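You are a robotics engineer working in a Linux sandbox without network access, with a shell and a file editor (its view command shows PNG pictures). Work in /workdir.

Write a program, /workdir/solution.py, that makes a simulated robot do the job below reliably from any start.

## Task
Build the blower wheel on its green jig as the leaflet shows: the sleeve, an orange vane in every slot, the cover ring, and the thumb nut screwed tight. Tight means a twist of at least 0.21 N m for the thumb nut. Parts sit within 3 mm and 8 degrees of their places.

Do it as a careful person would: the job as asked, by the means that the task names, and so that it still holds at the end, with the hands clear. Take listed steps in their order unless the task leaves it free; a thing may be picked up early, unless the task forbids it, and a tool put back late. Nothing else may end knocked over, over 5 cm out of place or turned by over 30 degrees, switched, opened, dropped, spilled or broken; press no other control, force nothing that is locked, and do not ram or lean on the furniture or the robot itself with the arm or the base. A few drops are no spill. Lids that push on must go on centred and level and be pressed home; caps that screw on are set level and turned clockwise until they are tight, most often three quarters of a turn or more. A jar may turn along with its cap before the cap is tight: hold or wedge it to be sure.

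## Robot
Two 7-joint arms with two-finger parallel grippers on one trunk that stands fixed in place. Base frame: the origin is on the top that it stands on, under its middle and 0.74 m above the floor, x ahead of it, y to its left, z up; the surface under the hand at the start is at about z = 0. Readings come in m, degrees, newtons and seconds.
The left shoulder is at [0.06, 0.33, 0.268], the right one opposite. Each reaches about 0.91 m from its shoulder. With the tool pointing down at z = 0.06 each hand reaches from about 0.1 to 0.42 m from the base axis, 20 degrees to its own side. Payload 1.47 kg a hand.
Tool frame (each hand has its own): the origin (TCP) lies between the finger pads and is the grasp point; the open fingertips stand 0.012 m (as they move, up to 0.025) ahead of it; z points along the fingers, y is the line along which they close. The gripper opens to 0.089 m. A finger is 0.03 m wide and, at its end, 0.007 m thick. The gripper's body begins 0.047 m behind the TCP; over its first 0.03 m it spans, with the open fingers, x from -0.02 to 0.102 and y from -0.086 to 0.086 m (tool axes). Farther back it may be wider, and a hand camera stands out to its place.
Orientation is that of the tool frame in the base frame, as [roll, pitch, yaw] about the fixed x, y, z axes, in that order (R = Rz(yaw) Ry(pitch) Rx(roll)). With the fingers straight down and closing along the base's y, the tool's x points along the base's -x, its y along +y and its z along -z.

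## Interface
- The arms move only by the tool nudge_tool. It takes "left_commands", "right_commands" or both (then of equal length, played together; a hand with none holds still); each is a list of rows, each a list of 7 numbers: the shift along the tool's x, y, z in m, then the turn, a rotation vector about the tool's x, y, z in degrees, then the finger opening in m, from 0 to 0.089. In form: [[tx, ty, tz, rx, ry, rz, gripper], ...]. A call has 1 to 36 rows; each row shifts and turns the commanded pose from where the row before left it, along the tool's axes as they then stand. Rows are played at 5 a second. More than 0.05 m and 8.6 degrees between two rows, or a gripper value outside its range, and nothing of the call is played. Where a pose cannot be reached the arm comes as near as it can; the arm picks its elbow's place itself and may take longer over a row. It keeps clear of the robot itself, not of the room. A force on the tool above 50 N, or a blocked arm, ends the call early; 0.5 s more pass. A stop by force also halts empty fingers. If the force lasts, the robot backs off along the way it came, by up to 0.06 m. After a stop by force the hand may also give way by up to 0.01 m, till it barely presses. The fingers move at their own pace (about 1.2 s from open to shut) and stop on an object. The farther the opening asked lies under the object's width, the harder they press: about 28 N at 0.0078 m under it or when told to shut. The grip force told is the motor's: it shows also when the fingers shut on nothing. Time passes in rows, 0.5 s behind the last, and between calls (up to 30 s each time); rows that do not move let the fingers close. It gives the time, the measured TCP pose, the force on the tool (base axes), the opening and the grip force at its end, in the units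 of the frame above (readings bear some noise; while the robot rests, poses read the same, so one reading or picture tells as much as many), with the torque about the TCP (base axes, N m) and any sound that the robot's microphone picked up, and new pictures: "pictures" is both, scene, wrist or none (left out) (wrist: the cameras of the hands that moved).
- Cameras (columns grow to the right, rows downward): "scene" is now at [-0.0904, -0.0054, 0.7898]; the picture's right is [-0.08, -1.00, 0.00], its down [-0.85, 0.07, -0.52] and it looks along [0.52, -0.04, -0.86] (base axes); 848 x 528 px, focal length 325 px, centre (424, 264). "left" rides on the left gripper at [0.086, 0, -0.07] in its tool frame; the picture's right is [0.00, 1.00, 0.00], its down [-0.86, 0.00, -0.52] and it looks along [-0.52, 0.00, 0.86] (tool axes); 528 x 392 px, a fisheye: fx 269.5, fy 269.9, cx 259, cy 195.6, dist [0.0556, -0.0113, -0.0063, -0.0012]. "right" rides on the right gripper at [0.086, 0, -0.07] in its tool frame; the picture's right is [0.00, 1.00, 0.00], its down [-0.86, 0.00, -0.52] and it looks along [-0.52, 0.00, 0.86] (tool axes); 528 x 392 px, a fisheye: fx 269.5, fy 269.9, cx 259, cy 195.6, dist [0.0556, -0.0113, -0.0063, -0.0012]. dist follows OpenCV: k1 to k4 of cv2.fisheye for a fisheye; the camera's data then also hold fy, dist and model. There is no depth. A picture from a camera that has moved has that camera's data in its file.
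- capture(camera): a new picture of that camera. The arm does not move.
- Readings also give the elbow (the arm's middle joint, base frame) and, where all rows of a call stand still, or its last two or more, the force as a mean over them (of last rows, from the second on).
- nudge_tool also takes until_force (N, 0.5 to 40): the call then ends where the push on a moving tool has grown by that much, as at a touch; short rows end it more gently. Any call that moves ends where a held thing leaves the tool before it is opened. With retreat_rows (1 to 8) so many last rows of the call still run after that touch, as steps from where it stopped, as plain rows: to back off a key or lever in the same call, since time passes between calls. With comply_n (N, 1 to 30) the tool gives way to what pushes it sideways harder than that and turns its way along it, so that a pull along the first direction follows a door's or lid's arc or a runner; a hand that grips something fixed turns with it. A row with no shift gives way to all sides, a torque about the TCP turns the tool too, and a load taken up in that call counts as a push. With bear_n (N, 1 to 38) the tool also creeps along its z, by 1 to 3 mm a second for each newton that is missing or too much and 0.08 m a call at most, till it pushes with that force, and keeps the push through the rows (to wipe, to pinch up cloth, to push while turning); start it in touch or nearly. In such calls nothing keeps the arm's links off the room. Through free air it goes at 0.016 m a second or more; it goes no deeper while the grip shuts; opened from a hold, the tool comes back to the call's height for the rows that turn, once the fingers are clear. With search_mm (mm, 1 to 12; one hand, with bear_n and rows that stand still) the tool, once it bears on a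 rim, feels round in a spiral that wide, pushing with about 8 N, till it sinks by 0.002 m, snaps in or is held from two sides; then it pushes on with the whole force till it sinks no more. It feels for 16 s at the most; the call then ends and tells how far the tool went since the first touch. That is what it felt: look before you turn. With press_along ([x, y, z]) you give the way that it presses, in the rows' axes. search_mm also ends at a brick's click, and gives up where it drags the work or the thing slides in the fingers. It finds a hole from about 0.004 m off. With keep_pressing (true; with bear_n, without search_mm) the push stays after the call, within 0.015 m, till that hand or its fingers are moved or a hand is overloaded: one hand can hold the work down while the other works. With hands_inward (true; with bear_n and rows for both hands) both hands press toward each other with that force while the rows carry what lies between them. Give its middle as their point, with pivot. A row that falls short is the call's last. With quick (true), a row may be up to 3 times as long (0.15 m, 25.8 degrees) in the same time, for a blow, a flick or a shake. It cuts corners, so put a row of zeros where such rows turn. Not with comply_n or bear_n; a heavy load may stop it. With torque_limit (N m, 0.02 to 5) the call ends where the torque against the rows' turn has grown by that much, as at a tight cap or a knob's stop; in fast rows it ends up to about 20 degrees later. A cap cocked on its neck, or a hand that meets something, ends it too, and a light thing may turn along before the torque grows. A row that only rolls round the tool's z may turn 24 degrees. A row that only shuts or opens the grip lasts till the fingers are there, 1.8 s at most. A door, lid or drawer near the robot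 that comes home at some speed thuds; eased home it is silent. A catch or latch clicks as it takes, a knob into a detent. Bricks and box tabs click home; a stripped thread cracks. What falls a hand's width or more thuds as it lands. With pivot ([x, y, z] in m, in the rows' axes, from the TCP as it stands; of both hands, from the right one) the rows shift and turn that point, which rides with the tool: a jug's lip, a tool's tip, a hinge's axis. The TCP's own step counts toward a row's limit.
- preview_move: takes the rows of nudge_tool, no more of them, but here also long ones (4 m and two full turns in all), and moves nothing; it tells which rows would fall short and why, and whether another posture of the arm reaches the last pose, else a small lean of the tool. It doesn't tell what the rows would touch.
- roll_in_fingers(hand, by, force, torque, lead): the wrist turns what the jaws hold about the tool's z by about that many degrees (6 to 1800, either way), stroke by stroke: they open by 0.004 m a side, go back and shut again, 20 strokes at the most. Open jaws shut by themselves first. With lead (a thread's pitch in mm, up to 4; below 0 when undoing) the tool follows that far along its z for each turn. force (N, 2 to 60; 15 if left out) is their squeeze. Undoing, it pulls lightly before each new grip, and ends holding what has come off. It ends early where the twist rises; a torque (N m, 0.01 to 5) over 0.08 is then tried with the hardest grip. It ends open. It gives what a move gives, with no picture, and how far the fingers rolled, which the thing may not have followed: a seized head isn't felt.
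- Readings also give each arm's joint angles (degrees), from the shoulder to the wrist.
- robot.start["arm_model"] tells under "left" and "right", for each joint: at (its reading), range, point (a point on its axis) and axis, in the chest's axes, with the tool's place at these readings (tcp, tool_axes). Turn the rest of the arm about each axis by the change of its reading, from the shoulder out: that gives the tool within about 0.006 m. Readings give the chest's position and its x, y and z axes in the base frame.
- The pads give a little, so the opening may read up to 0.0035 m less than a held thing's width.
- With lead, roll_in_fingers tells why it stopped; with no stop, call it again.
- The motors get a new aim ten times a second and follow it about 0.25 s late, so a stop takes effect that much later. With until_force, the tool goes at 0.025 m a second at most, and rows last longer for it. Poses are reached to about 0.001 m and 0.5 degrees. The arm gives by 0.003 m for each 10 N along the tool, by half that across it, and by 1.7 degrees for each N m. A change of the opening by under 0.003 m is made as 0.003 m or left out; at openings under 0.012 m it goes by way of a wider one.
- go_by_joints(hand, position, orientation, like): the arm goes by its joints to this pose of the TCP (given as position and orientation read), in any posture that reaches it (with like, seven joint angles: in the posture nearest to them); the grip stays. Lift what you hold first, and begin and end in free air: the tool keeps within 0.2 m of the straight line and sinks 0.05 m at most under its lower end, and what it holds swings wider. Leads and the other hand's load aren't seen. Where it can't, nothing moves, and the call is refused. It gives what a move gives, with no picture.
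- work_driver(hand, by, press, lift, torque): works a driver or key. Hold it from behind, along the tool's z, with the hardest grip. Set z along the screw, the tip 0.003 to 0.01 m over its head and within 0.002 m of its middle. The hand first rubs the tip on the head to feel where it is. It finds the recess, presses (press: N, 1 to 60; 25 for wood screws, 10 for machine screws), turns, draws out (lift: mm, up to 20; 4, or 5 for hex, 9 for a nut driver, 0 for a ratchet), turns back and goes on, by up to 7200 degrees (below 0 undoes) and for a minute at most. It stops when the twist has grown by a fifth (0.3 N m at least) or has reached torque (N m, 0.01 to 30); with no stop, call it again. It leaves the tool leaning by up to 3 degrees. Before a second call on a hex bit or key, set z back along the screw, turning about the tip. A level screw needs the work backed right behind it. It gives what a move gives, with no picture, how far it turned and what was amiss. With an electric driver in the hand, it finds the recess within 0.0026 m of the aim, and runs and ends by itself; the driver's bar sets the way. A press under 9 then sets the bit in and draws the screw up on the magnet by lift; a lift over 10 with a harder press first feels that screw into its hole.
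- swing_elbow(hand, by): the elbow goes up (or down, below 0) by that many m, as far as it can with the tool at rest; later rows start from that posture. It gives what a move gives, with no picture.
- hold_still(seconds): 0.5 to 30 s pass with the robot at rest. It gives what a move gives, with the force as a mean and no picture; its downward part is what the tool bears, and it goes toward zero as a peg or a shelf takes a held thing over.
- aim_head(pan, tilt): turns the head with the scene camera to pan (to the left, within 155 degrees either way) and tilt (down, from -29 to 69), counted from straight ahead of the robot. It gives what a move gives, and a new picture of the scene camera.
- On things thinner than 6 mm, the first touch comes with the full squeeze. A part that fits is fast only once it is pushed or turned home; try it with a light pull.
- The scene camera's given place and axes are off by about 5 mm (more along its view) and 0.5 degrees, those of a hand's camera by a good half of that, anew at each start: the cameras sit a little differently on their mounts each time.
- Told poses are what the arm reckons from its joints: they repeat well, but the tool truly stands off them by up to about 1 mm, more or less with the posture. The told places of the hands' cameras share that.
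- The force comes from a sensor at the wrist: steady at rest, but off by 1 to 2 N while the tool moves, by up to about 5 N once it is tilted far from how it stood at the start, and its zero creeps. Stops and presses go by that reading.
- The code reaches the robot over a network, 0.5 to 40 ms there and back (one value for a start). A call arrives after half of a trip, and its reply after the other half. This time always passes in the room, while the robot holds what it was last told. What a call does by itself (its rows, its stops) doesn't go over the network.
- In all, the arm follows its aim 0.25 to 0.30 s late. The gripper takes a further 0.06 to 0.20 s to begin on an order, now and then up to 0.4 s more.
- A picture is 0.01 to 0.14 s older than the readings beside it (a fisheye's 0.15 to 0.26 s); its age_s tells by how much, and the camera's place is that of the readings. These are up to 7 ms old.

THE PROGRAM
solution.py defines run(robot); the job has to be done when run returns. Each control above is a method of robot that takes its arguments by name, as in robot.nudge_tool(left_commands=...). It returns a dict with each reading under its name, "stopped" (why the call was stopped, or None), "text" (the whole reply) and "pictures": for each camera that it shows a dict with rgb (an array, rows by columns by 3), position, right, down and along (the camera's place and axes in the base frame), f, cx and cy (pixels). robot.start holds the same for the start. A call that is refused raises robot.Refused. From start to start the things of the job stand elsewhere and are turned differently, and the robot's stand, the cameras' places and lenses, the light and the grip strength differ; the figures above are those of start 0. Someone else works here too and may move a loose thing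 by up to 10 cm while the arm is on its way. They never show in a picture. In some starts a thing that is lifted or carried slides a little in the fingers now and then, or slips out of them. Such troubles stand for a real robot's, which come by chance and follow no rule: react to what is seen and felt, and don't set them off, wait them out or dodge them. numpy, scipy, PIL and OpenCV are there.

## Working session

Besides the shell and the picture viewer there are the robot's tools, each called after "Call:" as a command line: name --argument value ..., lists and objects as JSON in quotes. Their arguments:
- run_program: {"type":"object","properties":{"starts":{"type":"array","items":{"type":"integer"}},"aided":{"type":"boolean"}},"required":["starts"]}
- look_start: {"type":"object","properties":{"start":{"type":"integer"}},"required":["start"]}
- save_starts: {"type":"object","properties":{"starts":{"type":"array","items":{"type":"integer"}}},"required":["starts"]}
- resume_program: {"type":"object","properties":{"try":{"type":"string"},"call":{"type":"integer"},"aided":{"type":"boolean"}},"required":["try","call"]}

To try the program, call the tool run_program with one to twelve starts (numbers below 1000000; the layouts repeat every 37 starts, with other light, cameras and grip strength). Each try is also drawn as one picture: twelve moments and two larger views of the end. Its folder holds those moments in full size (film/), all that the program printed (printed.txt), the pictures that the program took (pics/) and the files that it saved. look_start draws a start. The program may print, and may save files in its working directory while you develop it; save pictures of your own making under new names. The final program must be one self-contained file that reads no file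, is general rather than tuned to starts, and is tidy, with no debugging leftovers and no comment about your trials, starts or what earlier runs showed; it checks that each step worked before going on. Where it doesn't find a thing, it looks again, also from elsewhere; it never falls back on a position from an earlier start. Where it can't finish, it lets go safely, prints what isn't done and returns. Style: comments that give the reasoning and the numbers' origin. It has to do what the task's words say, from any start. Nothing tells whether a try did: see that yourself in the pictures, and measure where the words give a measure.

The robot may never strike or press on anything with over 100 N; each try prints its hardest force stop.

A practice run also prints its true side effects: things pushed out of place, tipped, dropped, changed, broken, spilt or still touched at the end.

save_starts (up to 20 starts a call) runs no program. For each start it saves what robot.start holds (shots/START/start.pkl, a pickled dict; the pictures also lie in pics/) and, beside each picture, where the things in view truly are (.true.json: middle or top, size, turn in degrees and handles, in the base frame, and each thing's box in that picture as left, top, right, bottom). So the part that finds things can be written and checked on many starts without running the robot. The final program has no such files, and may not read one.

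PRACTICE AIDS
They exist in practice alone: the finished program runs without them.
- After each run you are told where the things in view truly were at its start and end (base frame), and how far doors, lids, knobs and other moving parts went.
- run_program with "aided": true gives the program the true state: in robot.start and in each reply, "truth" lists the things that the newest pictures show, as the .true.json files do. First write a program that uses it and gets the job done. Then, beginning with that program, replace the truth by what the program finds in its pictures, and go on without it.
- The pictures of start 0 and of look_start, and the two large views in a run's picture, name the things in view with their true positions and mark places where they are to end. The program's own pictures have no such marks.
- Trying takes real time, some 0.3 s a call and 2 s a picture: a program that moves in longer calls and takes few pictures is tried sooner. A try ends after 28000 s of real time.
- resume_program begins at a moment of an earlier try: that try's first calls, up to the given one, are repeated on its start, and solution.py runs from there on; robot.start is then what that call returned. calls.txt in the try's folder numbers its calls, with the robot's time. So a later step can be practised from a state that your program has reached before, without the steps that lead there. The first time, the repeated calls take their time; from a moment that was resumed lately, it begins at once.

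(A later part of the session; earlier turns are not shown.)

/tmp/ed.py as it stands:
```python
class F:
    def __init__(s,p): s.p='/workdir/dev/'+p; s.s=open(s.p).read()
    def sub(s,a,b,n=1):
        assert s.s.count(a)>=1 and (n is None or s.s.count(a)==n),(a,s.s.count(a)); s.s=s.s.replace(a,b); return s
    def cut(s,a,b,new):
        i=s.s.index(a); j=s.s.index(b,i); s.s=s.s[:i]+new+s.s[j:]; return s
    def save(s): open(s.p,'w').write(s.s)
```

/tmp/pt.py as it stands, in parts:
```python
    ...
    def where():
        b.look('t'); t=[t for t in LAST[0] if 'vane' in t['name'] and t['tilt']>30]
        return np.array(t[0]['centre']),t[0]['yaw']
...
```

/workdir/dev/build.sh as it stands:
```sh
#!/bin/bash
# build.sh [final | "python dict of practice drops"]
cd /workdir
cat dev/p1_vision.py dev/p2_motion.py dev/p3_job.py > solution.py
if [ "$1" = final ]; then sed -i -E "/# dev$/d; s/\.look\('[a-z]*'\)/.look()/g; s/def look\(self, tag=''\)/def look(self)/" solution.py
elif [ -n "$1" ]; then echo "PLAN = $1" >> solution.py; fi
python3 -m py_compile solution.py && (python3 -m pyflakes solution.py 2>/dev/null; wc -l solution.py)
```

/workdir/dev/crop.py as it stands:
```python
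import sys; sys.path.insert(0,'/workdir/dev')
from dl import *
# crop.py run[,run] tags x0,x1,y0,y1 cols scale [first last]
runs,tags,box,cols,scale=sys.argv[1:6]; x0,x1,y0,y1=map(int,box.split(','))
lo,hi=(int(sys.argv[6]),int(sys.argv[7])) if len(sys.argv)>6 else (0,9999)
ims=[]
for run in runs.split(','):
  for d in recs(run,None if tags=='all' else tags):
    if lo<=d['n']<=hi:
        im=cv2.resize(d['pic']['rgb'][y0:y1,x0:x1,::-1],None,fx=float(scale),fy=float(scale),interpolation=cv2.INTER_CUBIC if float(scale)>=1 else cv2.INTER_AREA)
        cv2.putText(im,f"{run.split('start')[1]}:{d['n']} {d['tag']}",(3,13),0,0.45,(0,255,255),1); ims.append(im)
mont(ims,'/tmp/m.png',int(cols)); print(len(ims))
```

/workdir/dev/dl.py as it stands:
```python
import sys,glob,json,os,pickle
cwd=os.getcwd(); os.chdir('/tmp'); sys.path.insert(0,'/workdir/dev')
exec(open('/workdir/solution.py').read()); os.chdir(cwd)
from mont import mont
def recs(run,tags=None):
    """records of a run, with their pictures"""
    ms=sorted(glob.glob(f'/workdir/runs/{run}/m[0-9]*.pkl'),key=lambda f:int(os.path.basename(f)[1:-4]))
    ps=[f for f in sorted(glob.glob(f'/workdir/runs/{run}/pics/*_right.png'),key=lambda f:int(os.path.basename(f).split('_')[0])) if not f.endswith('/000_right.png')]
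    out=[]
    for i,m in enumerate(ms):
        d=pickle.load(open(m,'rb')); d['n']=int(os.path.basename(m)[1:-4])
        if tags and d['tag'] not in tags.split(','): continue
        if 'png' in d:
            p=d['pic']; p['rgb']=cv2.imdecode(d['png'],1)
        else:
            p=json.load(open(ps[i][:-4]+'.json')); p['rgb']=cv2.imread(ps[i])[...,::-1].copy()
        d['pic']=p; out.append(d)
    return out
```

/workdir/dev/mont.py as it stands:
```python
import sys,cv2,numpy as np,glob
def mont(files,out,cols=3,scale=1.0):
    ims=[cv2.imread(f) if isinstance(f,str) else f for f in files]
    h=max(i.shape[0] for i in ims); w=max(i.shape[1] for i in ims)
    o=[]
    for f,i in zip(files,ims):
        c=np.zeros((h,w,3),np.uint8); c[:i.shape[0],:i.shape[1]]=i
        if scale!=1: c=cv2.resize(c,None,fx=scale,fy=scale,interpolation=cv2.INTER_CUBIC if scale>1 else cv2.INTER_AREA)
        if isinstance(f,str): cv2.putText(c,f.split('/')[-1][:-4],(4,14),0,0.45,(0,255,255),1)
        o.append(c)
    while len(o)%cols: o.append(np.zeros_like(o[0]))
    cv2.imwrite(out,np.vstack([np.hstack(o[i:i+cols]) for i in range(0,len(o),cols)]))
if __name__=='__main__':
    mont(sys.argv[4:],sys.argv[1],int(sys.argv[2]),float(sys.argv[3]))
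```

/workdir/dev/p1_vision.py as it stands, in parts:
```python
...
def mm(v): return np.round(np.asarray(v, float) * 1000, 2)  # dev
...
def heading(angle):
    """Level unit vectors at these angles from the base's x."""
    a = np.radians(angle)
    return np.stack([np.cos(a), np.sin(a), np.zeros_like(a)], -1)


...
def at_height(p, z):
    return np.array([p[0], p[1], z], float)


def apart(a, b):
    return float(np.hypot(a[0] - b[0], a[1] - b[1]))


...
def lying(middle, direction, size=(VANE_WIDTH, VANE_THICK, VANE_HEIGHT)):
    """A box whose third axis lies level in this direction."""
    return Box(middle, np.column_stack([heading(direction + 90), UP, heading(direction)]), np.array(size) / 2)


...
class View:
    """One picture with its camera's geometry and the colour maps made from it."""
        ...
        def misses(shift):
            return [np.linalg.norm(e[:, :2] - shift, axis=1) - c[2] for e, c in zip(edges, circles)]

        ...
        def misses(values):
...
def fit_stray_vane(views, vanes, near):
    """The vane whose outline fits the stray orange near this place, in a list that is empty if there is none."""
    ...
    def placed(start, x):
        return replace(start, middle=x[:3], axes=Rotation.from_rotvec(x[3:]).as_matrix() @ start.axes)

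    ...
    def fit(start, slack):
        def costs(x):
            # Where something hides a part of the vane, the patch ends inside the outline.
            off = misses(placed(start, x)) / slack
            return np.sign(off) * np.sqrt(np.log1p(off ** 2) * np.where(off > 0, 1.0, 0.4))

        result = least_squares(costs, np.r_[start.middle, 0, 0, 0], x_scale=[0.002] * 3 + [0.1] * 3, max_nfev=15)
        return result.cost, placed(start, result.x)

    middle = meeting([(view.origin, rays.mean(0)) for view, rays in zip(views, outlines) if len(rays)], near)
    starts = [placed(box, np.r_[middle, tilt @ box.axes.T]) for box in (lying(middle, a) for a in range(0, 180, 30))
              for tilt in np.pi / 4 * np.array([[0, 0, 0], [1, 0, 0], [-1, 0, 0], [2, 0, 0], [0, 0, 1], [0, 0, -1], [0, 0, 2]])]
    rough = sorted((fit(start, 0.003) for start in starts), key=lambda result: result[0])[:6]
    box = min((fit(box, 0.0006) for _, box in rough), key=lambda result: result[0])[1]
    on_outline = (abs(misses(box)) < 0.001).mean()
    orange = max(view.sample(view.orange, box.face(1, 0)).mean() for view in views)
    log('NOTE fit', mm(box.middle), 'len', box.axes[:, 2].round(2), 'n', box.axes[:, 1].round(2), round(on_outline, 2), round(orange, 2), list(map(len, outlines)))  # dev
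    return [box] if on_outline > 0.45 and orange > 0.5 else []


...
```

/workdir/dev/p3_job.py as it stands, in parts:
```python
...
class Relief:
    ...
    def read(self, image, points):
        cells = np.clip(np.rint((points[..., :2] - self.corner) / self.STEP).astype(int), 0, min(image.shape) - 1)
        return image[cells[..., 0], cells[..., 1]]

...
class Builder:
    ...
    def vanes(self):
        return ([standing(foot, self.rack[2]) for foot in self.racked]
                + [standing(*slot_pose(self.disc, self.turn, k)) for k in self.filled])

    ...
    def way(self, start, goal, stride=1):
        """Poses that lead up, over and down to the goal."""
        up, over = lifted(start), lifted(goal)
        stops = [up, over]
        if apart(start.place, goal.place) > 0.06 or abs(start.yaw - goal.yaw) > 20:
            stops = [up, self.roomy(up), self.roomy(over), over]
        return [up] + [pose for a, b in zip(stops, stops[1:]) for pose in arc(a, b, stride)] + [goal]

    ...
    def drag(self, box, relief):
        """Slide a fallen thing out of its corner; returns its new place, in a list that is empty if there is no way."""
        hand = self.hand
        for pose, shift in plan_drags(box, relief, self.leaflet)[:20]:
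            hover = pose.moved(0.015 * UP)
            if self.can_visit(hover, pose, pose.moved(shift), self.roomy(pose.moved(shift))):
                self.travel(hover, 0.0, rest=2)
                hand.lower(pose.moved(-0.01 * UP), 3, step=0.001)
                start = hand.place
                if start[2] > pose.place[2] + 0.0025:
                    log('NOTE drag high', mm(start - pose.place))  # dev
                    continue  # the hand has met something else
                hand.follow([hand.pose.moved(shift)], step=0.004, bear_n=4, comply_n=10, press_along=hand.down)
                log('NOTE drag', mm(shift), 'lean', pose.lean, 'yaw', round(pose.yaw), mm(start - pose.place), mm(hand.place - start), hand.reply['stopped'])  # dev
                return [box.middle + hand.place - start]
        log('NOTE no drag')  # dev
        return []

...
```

```bash
cd /workdir; python3 - <<'EOF'
exec(open('/tmp/ed.py').read())
f=F('p3_job.py')
f.sub("return [box.middle + hand.place - start]","return [box.middle + hand.place - start, box.middle]  # it may have stayed behind")
f.sub('''returns its new place, in a list that is empty if there is no way."""''','''returns the places where it may lie then, none if there is no way."""''')
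f.save()
EOF
dev/build.sh; cat /tmp/vs.py /tmp/tv.py; grep -E "^(NOTE|TRUE|TROUBLE)" runs/037_start35/log.txt | cut -c1-170 | sed -n '1,200p' | grep -n -E "dev drop|slipped|TRUE|fit" | tail -42 | head -24
```

```text
1838 solution.py
import sys; sys.path.insert(0,'/workdir/dev')
from dl import *
out=[]
for f in sorted(glob.glob('/workdir/runs/0[2-9]*')):
    run=os.path.basename(f)
    if run[:3]<'023': continue
    try: ds=recs(run,'round')
    except Exception as e: continue
    seen=[]; i=0
    while i<len(ds)-2:
        g=ds[i:i+3]
        if max(apart(d['place'],g[0]['place']) for d in g)>0.01 or g[2]['n']-g[0]['n']>10: i+=1; continue
        i+=3
        ts={tuple(t['centre']):t for d in g for t in (d.get('truth') or []) if 'vane' in t['name'] and t['tilt']>8 and apart(t['centre'],g[0]['place'])<0.06}
        if not ts or 'racked' not in g[0]: continue
        t=list(ts.values())[0]; c=np.array(t['centre'])
        if sum(np.linalg.norm(c-s)<0.003 for s in seen)>1: continue
        seen.append(c); out.append((run,g,t))
pickle.dump(out,open('/tmp/vanes.pkl','wb')); print(len(out))
import sys; sys.path.insert(0,'/workdir/dev')
from dl import *
import dl; from multiprocessing import Pool
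def job(a):
    run,g,t=a; out=[]; dl.log=lambda *a: out.append(a)
    b=Builder.__new__(Builder); b.__dict__.update({k:g[0][k] for k in 'disc leaflet rack racked filled turn'.split()}); c=np.array(t['centre'])
    views=[View(d['pic'],d['mount']) for d in g]
    rng=np.random.default_rng(g[0]['n']); near=at_height(c+rng.uniform(-.01,.01,3),0.015)
    r=fit_stray_vane(views,b.vanes(),near)
    e=np.linalg.norm(r[0].middle-c)*1000 if r else 99
    return e,f"{run}:{g[0]['n']} {mm(c)} tilt {t['tilt']} e={e:.1f} {out[-1][5:] if out else ''}"
res=Pool(8).map(job,pickle.load(open('/tmp/vanes.pkl','rb')))
print(np.round(sorted(e for e,_ in res),1))
for e,s in res:
    if e>2.2: print(s)
81:NOTE fit [ 275.87 -347.48   15.77] len [ 0.07  1.   -0.01] n [0.   0.01 1.  ] 0.7 1.0 [201, 174, 218]
85:TRUE [([280.0, -374.0, 12.0], -74.0, 90)]
86:NOTE fit [ 280.03 -374.49   12.54] len [ 0.97  0.26 -0.01] n [-0.09  0.37  0.92] 0.98 1.0 [198, 180, 166]
89:TRUE [([288.0, -371.0, 11.0], -82.0, 90)]
90:NOTE fit [ 288.19 -371.58   11.83] len [0.99 0.13 0.02] n [-0.06  0.35  0.94] 0.99 1.0 [194, 182, 174]
92:TRUE [([389.0, -241.0, 1.0], 150.0, 90)]
93:NOTE fit [ 388.4  -241.38    1.36] len [ 0.49  0.87 -0.  ] n [ 0.02 -0.01  1.  ] 1.0 0.95 [184, 202, 183]
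96:TRUE [([428.0, -186.0, 1.0], 150.0, 90)]
100:TRUE [([428.0, -186.0, 1.0], 150.0, 90)]
101:NOTE fit [ 427.36 -185.73    1.49] len [ 0.49  0.87 -0.  ] n [ 0.03 -0.02  1.  ] 1.0 0.95 [174, 196, 190]
103:TRUE [([387.0, -240.0, 1.0], -30.0, 90)]
104:NOTE fit [ 387.26 -240.62    1.28] len [ 0.5   0.87 -0.02] n [0.03 0.   1.  ] 1.0 0.96 [182, 202, 184]
106:TRUE [([387.0, -240.0, 1.0], -30.0, 90)]
107:NOTE fit [ 386.79 -240.66    0.93] len [ 0.49  0.87 -0.01] n [0.02 0.   1.  ] 1.0 0.95 [184, 198, 182]
109:TRUE [([387.0, -240.0, 1.0], 150.0, 90)]
110:NOTE fit [ 387.05 -239.97    0.96] len [ 0.49  0.87 -0.01] n [-0.03  0.   -1.  ] 1.0 0.95 [184, 201, 180]
112:TRUE [([388.0, -240.0, 1.0], -30.0, 90)]
113:NOTE fit [ 387.42 -240.66    0.93] len [ 0.5   0.87 -0.01] n [ 0.02 -0.    1.  ] 1.0 0.95 [182, 200, 180]
115:TRUE [([388.0, -240.0, 1.0], 150.0, 90)]
116:NOTE fit [ 387.56 -240.19    1.15] len [ 0.5   0.87 -0.01] n [ 0.03 -0.    1.  ] 1.0 0.95 [184, 199, 180]
118:TRUE [([387.0, -240.0, 1.0], 151.0, 90)]
119:NOTE fit [ 386.98 -240.35    0.9 ] len [ 0.49  0.87 -0.02] n [0.02 0.01 1.  ] 1.0 0.96 [182, 197, 182]
121:TROUBLE it slipped out of the fingers
124:TRUE [([413.0, -230.0, 1.0], -180.0, 90)]
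```

```bash
cd /workdir; grep -E "^(NOTE|TRUE|TROUBLE)" runs/037_start35/log.txt | cut -c1-150 | sed -n '93,135p' | grep -v "^TRUE\|NOTE fit"; cat > /tmp/vs2.py <<'EOF'
import sys; sys.path.insert(0,'/workdir/dev')
from dl import *
out=[]
for f in sorted(glob.glob('/workdir/runs/0[3-9]*')):
    run=os.path.basename(f)
    try: ds=recs(run,'round')
    except Exception as e: continue
    seen=[]; i=0
    while i<len(ds)-2:
        g=ds[i:i+3]
        if max(apart(d['place'],g[0]['place']) for d in g)>0.01 or g[2]['n']-g[0]['n']>10: i+=1; continue
        i+=3
        ts=[t for t in (g[1].get('truth') or []) if 'vane' in t['name'] and 8<t['tilt']<172 and apart(t['centre'],g[0]['place'])<0.08]
        if len(ts)<2 or 'racked' not in g[0] or apart(ts[0]['centre'],ts[1]['centre'])>0.05: continue
        c=np.array(ts[0]['centre'])+ts[1]['centre']
        if sum(np.linalg.norm(c-s)<0.003 for s in seen)>1: continue
        seen.append(c); out.append((run,g,ts)); print(run,g[0]['n'],[(mm(t['centre']),t['tilt']) for t in ts])
pickle.dump(out,open('/tmp/vanes2.pkl','wb')); print(len(out))
EOF
python3 /tmp/vs2.py
```

```text
NOTE pinch ready ax 0 lean -24 roll 0 op 38.0 short 0.49 rise -0.02
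NOTE pinch failed 0.0
TROUBLE a fallen vane cannot be found or reached
NOTE racked 0 filled 11
NOTE spots [[427.0, -182.0]]
NOTE pinch  ax 2 lean -24 roll 0 op 54.0 short 0.69 rise 0.0
NOTE pinch  ax 2 lean 15 roll 0 op 54.0 short 0.41 rise 0.0
NOTE pinch  ax 2 lean -24 roll 0 op 54.0 short 0.75 rise 0.0
NOTE pinch  ax 2 lean -24 roll 0 op 54.0 short 0.82 rise 0.0
NOTE pinch  ax 2 lean -24 roll 0 op 54.0 short 0.65 rise 0.0
NOTE pinch  ax 2 lean 15 roll 0 op 54.0 short 0.04 rise 0.0
NOTE pinch  ax 2 lean -24 roll 0 op 54.0 short 0.88 rise 0.0
TROUBLE it slipped out of the fingers
NOTE racked 0 filled 11
NOTE spots [[412.0, -230.0]]
NOTE pinch  ax 2 lean -24 roll 0 op 54.0 short 0.81 rise 0.0
NOTE pinch  ax 2 lean 15 roll 0 op 54.0 short 0.64 rise 0.0
NOTE pinch  ax 2 lean -24 roll 0 op 54.0 short 0.99 rise 0.0
NOTE pinch  ax 2 lean -24 roll 0 op 54.0 short 0.86 rise 0.0
036_start34 321 [(array([ 323., -184.,   46.]), 65), (array([ 302., -164.,   26.]), 90)]
036_start34 347 [(array([ 326., -181.,   44.]), 73), (array([ 302., -164.,   26.]), 90)]
036_start34 359 [(array([ 326., -181.,   44.]), 73), (array([ 302., -164.,   26.]), 90)]
037_start35 223 [(array([ 291., -376.,   13.]), 75), (array([ 283., -353.,   15.]), 90)]
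037_start35 247 [(array([ 291., -376.,   13.]), 75), (array([ 283., -353.,   15.]), 90)]
037_start35 262 [(array([ 295., -376.,   13.]), 74), (array([ 280., -349.,   15.]), 90)]
037_start35 336 [(array([ 295., -376.,   13.]), 74), (array([ 280., -349.,   15.]), 90)]
037_start35 384 [(array([ 288., -376.,   13.]), 74), (array([ 280., -349.,   15.]), 90)]
037_start35 443 [(array([ 288., -376.,   13.]), 74), (array([ 280., -349.,   15.]), 90)]
037_start35 470 [(array([ 281., -375.,   12.]), 90), (array([ 276., -348.,   15.]), 90)]
037_start35 494 [(array([ 281., -375.,   12.]), 90), (array([ 276., -348.,   15.]), 90)]
11
```

```bash
cd /workdir; python3 /tmp/vs.py; cat > /tmp/tv2.py <<'EOF'
import sys; sys.path.insert(0,'/workdir/dev')
from dl import *
import dl; from multiprocessing import Pool
def job(a):
    run,g,ts=a; out=[]; dl.log=lambda *a: out.append(a)
    b=Builder.__new__(Builder); b.__dict__.update({k:g[0][k] for k in 'disc leaflet rack racked filled turn'.split()}); cs=np.array([t['centre'] for t in ts])
    views=[View(d['pic'],d['mount']) for d in g]; t0=time.time()
    r=fit_stray_vane(views,b.vanes(),at_height(cs.mean(0),0.015))
    e=np.linalg.norm(r[0].middle-cs,axis=1)*1000 if r else [99]
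    return f"{run}:{g[0]['n']} e={np.round(e,1)} {[float(x) for x in out[-1][6:8]] if out else ''} {time.time()-t0:.1f}s"
print(*Pool(2).map(job,pickle.load(open('/tmp/vanes2.pkl','rb'))),sep='\n')
EOF
python3 /tmp/tv2.py; sed -i 's/Pool(8)/Pool(2)/' /tmp/tv.py; time python3 /tmp/tv.py | cut -c1-200;  python3 dev/crop.py 037_start35 round 130,400,60,330 6 0.9 220 270
```

```text
149
036_start34:321 e=[35.8  0.8] [0.63, 0.9300000071525574] 1.6s
036_start34:347 e=[35.   0.6] [0.81, 0.9700000286102295] 1.6s
036_start34:359 e=[34.2  1.2] [0.84, 0.9700000286102295] 1.7s
037_start35:223 e=[99] [0.26, 0.9900000095367432] 2.0s
037_start35:247 e=[99] [0.26, 0.9900000095367432] 2.0s
037_start35:262 e=[99] [0.1, 0.9300000071525574] 2.2s
037_start35:336 e=[99] [0.11, 0.9399999976158142] 2.2s
037_start35:384 e=[99] [0.23, 0.9800000190734863] 2.1s
037_start35:443 e=[99] [0.18, 0.9900000095367432] 2.1s
037_start35:470 e=[99] [0.24, 1.0] 1.9s
037_start35:494 e=[99] [0.21, 1.0] 2.0s
[ 0.2  0.2  0.3  0.3  0.3  0.3  0.4  0.4  0.4  0.4  0.4  0.5  0.5  0.5  0.5  0.5  0.5  0.5  0.5  0.5  0.6  0.6  0.6  0.6  0.6  0.7  0.7  0.7  0.7  0.7  0.7  0.7  0.7  0.7  0.7  0.7  0.7  0.8  0.8
  0.8  0.8  0.8  0.8  0.8  0.8  0.8  0.8  0.9  0.9  0.9  0.9  0.9  0.9  0.9  0.9  0.9  0.9  0.9  0.9  0.9  0.9  0.9  1.   1.   1.   1.   1.   1.   1.   1.   1.   1.   1.1  1.1  1.2  1.2  1.2  1.2
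  1.2  1.2  1.3  1.3  1.3  1.3  1.4  1.4  1.4  1.5  1.5  1.5  1.6  1.6  1.6  1.7  1.8  1.8  1.8  1.9  1.9  2.2  2.2  2.3  2.3  2.3  3.1  3.3  3.4  4.5  4.6  6.6 34.2 35.  99.  99.  99.  99.  99.
 99.  99.  99.  99.  99.  99.  99.  99.  99.  99.  99.  99.  99.  99.  99.  99.  99.  99.  99.  99.  99.  99.  99.  99.  99.  99.  99.  99.  99.  99.  99.  99. ]
029_start24:304 [ 449. -361.   13.] tilt 90 e=3.3 (array([0.13, 0.99, 0.03]), np.float64(0.95), np.float32(0.94), [150, 65, 169])
029_start24:319 [189. -78.  13.] tilt 90 e=3.1 (array([ 0.45,  0.89, -0.01]), np.float64(0.99), np.float32(0.86), [136, 131, 136])
029_start24:334 [189. -79.  13.] tilt 90 e=3.4 (array([ 0.45,  0.89, -0.01]), np.float64(1.0), np.float32(0.89), [135, 132, 136])
030_start24:384 [ 289. -249.   38.] tilt 90 e=4.5 (array([-0.18, -0.98, -0.02]), np.float64(0.76), np.float32(0.8), [58, 132, 132])
030_start24:602 [ 279. -246.   38.] tilt 90 e=4.6 (array([ 0.15,  0.99, -0.06]), np.float64(0.87), np.float32(0.86), [94, 95, 169])
033_start32:419 [ 225. -204.   46.] tilt 180 e=99.0 
036_start27:279 [ 454. -251.   13.] tilt 90 e=2.3 (array([ 0.1 , -0.99, -0.  ]), np.float64(0.99), np.float32(0.95), [150, 103, 151])
036_start34:321 [ 323. -184.   46.] tilt 65 e=99.0 (array([-0.1 , -0.  ,  0.99]), np.float64(0.32), np.float32(0.86), [209, 41, 202])
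036_start34:347 [ 326. -181.   44.] tilt 73 e=35.0 (array([-0.02, -0.01,  1.  ]), np.float64(0.81), np.float32(0.97), [182, 239, 228])
036_start34:359 [ 326. -181.   44.] tilt 73 e=34.2 (array([-0.03,  0.01,  1.  ]), np.float64(0.84), np.float32(0.97), [239, 197, 185])
036_start36:487 [ 246. -225.   46.] tilt 180 e=99.0 
036_start36:523 [ 246. -225.   46.] tilt 180 e=99.0 
037_start1:225 [ 304. -276.   46.] tilt 180 e=99.0 
037_start1:347 [ 304. -275.   46.] tilt 180 e=99.0 
037_start1:362 [ 304. -175.   46.] tilt 180 e=99.0 
037_start1:390 [ 305. -175.   46.] tilt 180 e=99.0 
037_start10:457 [ 246. -276.   46.] tilt 180 e=99.0 
037_start13:175 [ 254. -175.   46.] tilt 180 e=99.0 
037_start13:262 [ 254. -175.   46.] tilt 180 e=99.0 
037_start27:544 [ 274. -233.   46.] tilt 180 e=99.0 
037_start27:625 [ 304. -226.   46.] tilt 180 e=99.0 
037_start27:655 [ 274. -233.   46.] tilt 180 e=99.0 
037_start27:737 [ 304. -225.   46.] tilt 180 e=99.0 
037_start27:898 [ 289. -427.   27.] tilt 180 e=99.0 
037_start28:160 [ 224. -233.   46.] tilt 180 e=99.0 
037_start28:221 [ 224. -233.   46.] tilt 180 e=99.0 
037_start35:46 [ 239. -389.   25.] tilt 73 e=2.3 (array([ 0.02,  1.  , -0.  ]), np.float64(0.8), np.float32(0.99), [165, 64, 184])
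037_start35:138 [ 292. -355.   27.] tilt 14 e=2.3 (array([-0.01, -0.93,  0.35]), np.float64(0.9), np.float32(1.0), [99, 100, 0])
037_start35:178 [ 292. -373.   20.] tilt 53 e=6.6 (array([0.07, 0.49, 0.87]), np.float64(0.76), np.float32(1.0), [36, 147, 91])
037_start35:223 [ 291. -376.   13.] tilt 75 e=99.0 (array([-0.02,  0.06, -1.  ]), np.float64(0.26), np.float32(0.99), [272, 254, 288])
037_start35:247 [ 291. -376.   13.] tilt 75 e=99.0 (array([-0.04,  0.14, -0.99]), np.float64(0.26), np.float32(0.99), [280, 256, 262])
037_start35:262 [ 295. -376.   13.] tilt 74 e=99.0 (array([ 0.01, -0.08,  1.  ]), np.float64(0.12), np.float32(0.94), [312, 310, 327])
037_start35:336 [ 295. -376.   13.] tilt 74 e=99.0 (array([ 0.06, -0.1 ,  0.99]), np.float64(0.14), np.float32(0.94), [295, 292, 295])
037_start35:384 [ 288. -376.   13.] tilt 74 e=99.0 (array([-0.05,  0.13, -0.99]), np.float64(0.23), np.float32(0.98), [314, 272, 296])
037_start35:443 [ 288. -376.   13.] tilt 74 e=99.0 (array([ 0.02, -0.02,  1.  ]), np.float64(0.19), np.float32(0.99), [304, 290, 296])
037_start35:470 [ 281. -375.   12.] tilt 90 e=99.0 (array([ 0.09, -0.14,  0.99]), np.float64(0.27), np.float32(1.0), [228, 235, 310])
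037_start35:494 [ 281. -375.   12.] tilt 90 e=99.0 (array([ 0.04, -0.09,  1.  ]), np.float64(0.21), np.float32(1.0), [278, 282, 310])
037_start5:391 [ 175. -153.   46.] tilt 180 e=99.0 
037_start5:457 [ 175. -153.   46.] tilt 180 e=99.0 
037_start7:314 [ 196. -124.   46.] tilt 180 e=99.0 
038_start5:361 [ 175. -153.   46.] tilt 180 e=99.0 
038_start5:491 [ 174. -153.   46.] tilt 180 e=99.0 
039_start27:634 [ 304. -226.   46.] tilt 180 e=99.0 (array([-0.5 , -0.85,  0.12]), np.float64(1.0), np.float32(0.0), [53, 0, 0])
039_start27:696 [ 304. -226.   46.] tilt 180 e=99.0 
040_start27:729 [ 225. -204.   46.] tilt 180 e=99.0 
040_start27:744 [ 305. -225.   46.] tilt 180 e=99.0 
040_start27:777 [ 305. -225.   46.] tilt 180 e=99.0 
040_start27:842 [ 226. -205.   46.] tilt 180 e=99.0 
12
real	1m33.424s
user	2m54.456s
sys	0m2.134s
```

View /tmp/m.png

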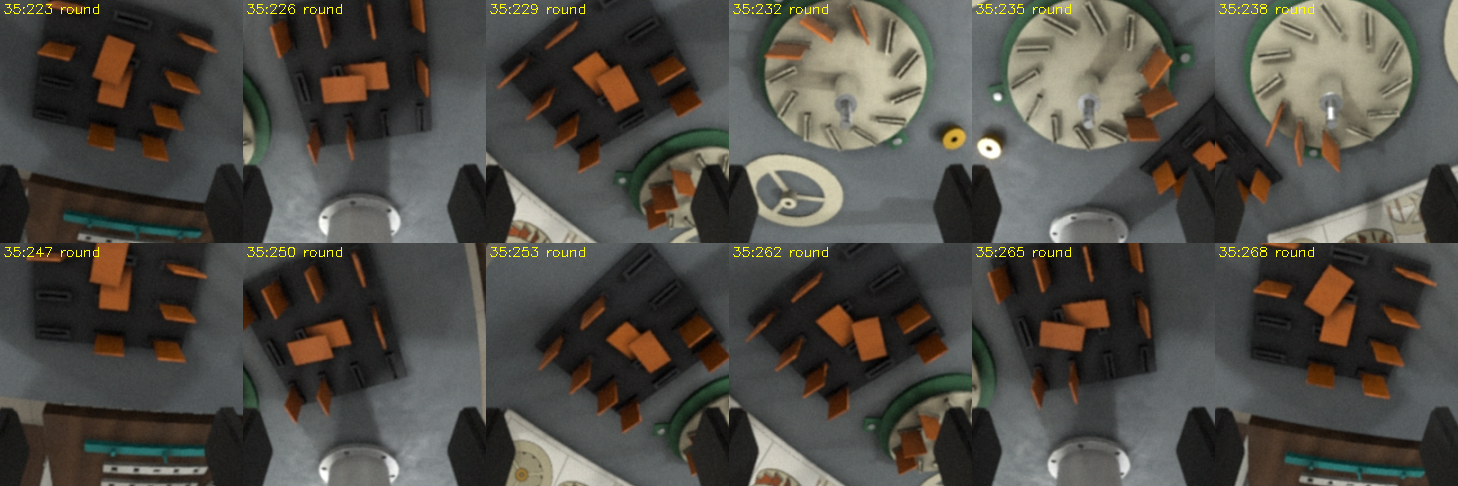

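```bash
cd /workdir; sed -i "s/t\['tilt'\]>8 and/8<t['tilt']<172 and/" /tmp/vs.py; python3 /tmp/vs.py; python3 - <<'EOF'
exec(open('/tmp/ed.py').read())
f=F('p1_vision.py')
f.sub('''            # Where something hides a part of the vane, the patch ends inside the outline.
            off = misses(placed(start, x)) / slack
            return np.sign(off) * np.sqrt(np.log1p(off ** 2) * np.where(off > 0, 1.0, 0.4))
''','''            # Where something hides a part of the vane, the patch ends inside the outline;
            # where a second vane touches it, the patch goes on far beyond.
            off = np.minimum(misses(placed(start, x)), 0.006) / slack
            return np.sign(off) * np.sqrt(np.log1p(off ** 2) * np.where(off > 0, 1.0, 0.4))
''')
f.sub('''    rough = sorted((fit(start, 0.003) for start in starts), key=lambda result: result[0])[:6]
''','''    starts += [lying(middle + 0.014 * heading(side), a) for a in range(0, 180, 30) for side in range(0, 360, 60)]
    rough = sorted((fit(start, 0.002) for start in starts), key=lambda result: result[0])[:12]
''')
f.save()
EOF
dev/build.sh; python3 /tmp/tv2.py; python3 /tmp/tv.py | cut -c1-200
```

```text
124
1840 solution.py
036_start34:321 e=[35.8  0.8] [0.63, 0.9300000071525574] 2.8s
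036_start34:347 e=[35.   0.6] [0.81, 0.9700000286102295] 3.0s
036_start34:359 e=[34.3  1.2] [0.84, 0.9700000286102295] 3.0s
037_start35:223 e=[24.2  0.8] [0.52, 1.0] 3.9s
037_start35:247 e=[24.2  0.7] [0.53, 1.0] 3.8s
037_start35:262 e=[30.9  0.6] [0.51, 1.0] 4.0s
037_start35:336 e=[30.9  0.5] [0.51, 1.0] 4.3s
037_start35:384 e=[28.2  0.3] [0.52, 1.0] 3.8s
037_start35:443 e=[28.4  0.8] [0.53, 1.0] 3.6s
037_start35:470 e=[99] [0.43, 1.0] 3.5s
037_start35:494 e=[ 1.5 27.9] [0.46, 1.0] 3.7s
[ 0.2  0.2  0.3  0.3  0.3  0.3  0.3  0.4  0.4  0.4  0.4  0.4  0.5  0.5  0.5  0.5  0.5  0.5  0.5  0.5  0.5  0.5  0.5  0.6  0.6  0.6  0.6  0.6  0.7  0.7  0.7  0.7  0.7  0.7  0.7  0.7  0.7  0.7  0.7
  0.7  0.8  0.8  0.8  0.8  0.8  0.8  0.8  0.8  0.8  0.8  0.9  0.9  0.9  0.9  0.9  0.9  0.9  0.9  0.9  0.9  0.9  0.9  0.9  0.9  0.9  0.9  1.   1.   1.   1.   1.   1.   1.   1.   1.   1.   1.   1.
  1.1  1.1  1.2  1.2  1.2  1.2  1.2  1.3  1.3  1.3  1.3  1.4  1.4  1.5  1.5  1.5  1.5  1.6  1.6  1.7  1.8  1.8  1.8  1.9  1.9  2.   2.2  2.2  2.3  2.3  2.3  3.1  3.3  3.4  4.5  4.6  6.6 24.2 24.2
 28.2 28.4 30.9 34.3 35.  35.9 99. ]
029_start24:304 [ 449. -361.   13.] tilt 90 e=3.3 (array([0.13, 0.99, 0.03]), np.float64(0.95), np.float32(0.94), [150, 65, 169])
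029_start24:319 [189. -78.  13.] tilt 90 e=3.1 (array([-0.45, -0.89,  0.01]), np.float64(0.99), np.float32(0.86), [136, 131, 136])
029_start24:334 [189. -79.  13.] tilt 90 e=3.4 (array([ 0.45,  0.89, -0.01]), np.float64(1.0), np.float32(0.89), [135, 132, 136])
030_start24:384 [ 289. -249.   38.] tilt 90 e=4.5 (array([-0.19, -0.98, -0.02]), np.float64(0.76), np.float32(0.8), [58, 132, 132])
030_start24:602 [ 279. -246.   38.] tilt 90 e=4.6 (array([-0.15, -0.99,  0.06]), np.float64(0.87), np.float32(0.86), [94, 95, 169])
036_start27:279 [ 454. -251.   13.] tilt 90 e=2.3 (array([ 0.1 , -0.99, -0.  ]), np.float64(0.99), np.float32(0.95), [150, 103, 151])
036_start34:321 [ 323. -184.   46.] tilt 65 e=35.9 (array([-0.04, -0.04,  1.  ]), np.float64(0.58), np.float32(0.93), [209, 41, 202])
036_start34:347 [ 326. -181.   44.] tilt 73 e=35.0 (array([-0.02, -0.01,  1.  ]), np.float64(0.81), np.float32(0.97), [182, 239, 228])
036_start34:359 [ 326. -181.   44.] tilt 73 e=34.3 (array([-0.03,  0.01,  1.  ]), np.float64(0.84), np.float32(0.97), [239, 197, 185])
037_start35:46 [ 239. -389.   25.] tilt 73 e=2.3 (array([ 0.02,  1.  , -0.  ]), np.float64(0.8), np.float32(0.99), [165, 64, 184])
037_start35:138 [ 292. -355.   27.] tilt 14 e=2.3 (array([-0.01, -0.93,  0.35]), np.float64(0.9), np.float32(1.0), [99, 100, 0])
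037_start35:178 [ 292. -373.   20.] tilt 53 e=6.6 (array([0.06, 0.49, 0.87]), np.float64(0.75), np.float32(1.0), [36, 147, 91])
037_start35:223 [ 291. -376.   13.] tilt 75 e=24.2 (array([ 0.03, -0.01,  1.  ]), np.float64(0.52), np.float32(1.0), [272, 254, 288])
037_start35:247 [ 291. -376.   13.] tilt 75 e=24.2 (array([ 0.02, -0.02,  1.  ]), np.float64(0.53), np.float32(1.0), [280, 256, 262])
037_start35:262 [ 295. -376.   13.] tilt 74 e=30.9 (array([ 0.01, -0.02,  1.  ]), np.float64(0.5), np.float32(1.0), [312, 310, 327])
037_start35:336 [ 295. -376.   13.] tilt 74 e=99.0 (array([0.  , 0.27, 0.96]), np.float64(0.43), np.float32(1.0), [295, 292, 295])
037_start35:384 [ 288. -376.   13.] tilt 74 e=28.2 (array([ 0.03, -0.03,  1.  ]), np.float64(0.52), np.float32(1.0), [314, 272, 296])
037_start35:443 [ 288. -376.   13.] tilt 74 e=28.4 (array([-0.  ,  0.01,  1.  ]), np.float64(0.52), np.float32(1.0), [304, 290, 296])
```

```bash
cd /workdir; sed -i 's/if on_outline > 0.45 and orange > 0.5/if on_outline > 0.38 and orange > 0.5/' dev/p1_vision.py; dev/build.sh "{'vane':5}"; cat dev/rep.py
```

```text
1841 solution.py
import sys,glob,re
# short report of the logs of one run
n=lambda s:[float(x) for x in re.findall(r'-?\d+\.?\d*(?:e-?\d+)?',s)]
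for f in sorted(glob.glob(f'/workdir/runs/{sys.argv[1]}_start*/log.txt'),key=lambda f:int(f.split('start')[1].split('/')[0])):
    L=open(f).read().split('\n'); out=[]; pv=0; vane=False
    for l in L:
        t=l.split()
        if not t: continue
        if t[0]=='corner':
            y,z=n(l)[:2]
            if abs(y)>0.001 or abs(z)>0.0029: out.append(f'c({y*1000:.1f},{z*1000:.1f})')
        elif t[0]=='VANE': vane=True
        elif t[0]=='searched':
            z=n(l)[2]; out[-1]+='s' if abs(z)<1 else f's{-z:.0f}'
        elif t[0]=='sunk':
            d=None if t[1]=='None' else (n(l)[1]-z if 0 else n(l)[1])
            if d is None or d>-0.004: out.append(f'<sunk {d}>')
        elif t[0]=='shift':
            g=n(l); vane=False
            if max(map(abs,g[:2]))>1.2 or g[3]<0.6: out.append(f'[h{g[0]:.1f},{g[1]:.1f} fit{g[3]:.1f}]')
        elif t[0]=='left': out.append(('v' if abs(float(t[1]))<1 else f'v{float(t[1]):.0f}') if vane else f'L{float(t[1]):.1f}')
        elif t[0]=='rolled':
            if t[1]!='None': out.append('R'+('!' if 'torque asked' in l else l[10:60])+l.split('left')[-1].split()[0])
        elif t[0]=='preview:': pv+=1
        elif t[0] in('TROUBLE','NOTE'): out.append('<'+l.strip().replace('NOTE ','')[:70]+'>')
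        elif t[0]=='sight' and (n(l)[-2]<=0.4 or sum(n(l)[-2:])<=0.75): out.append('<lost '+t[1]+'>')
    print(f.split('/')[-2].split('start')[1]+':',' '.join(out),f'pv{pv}' if pv else '')
```

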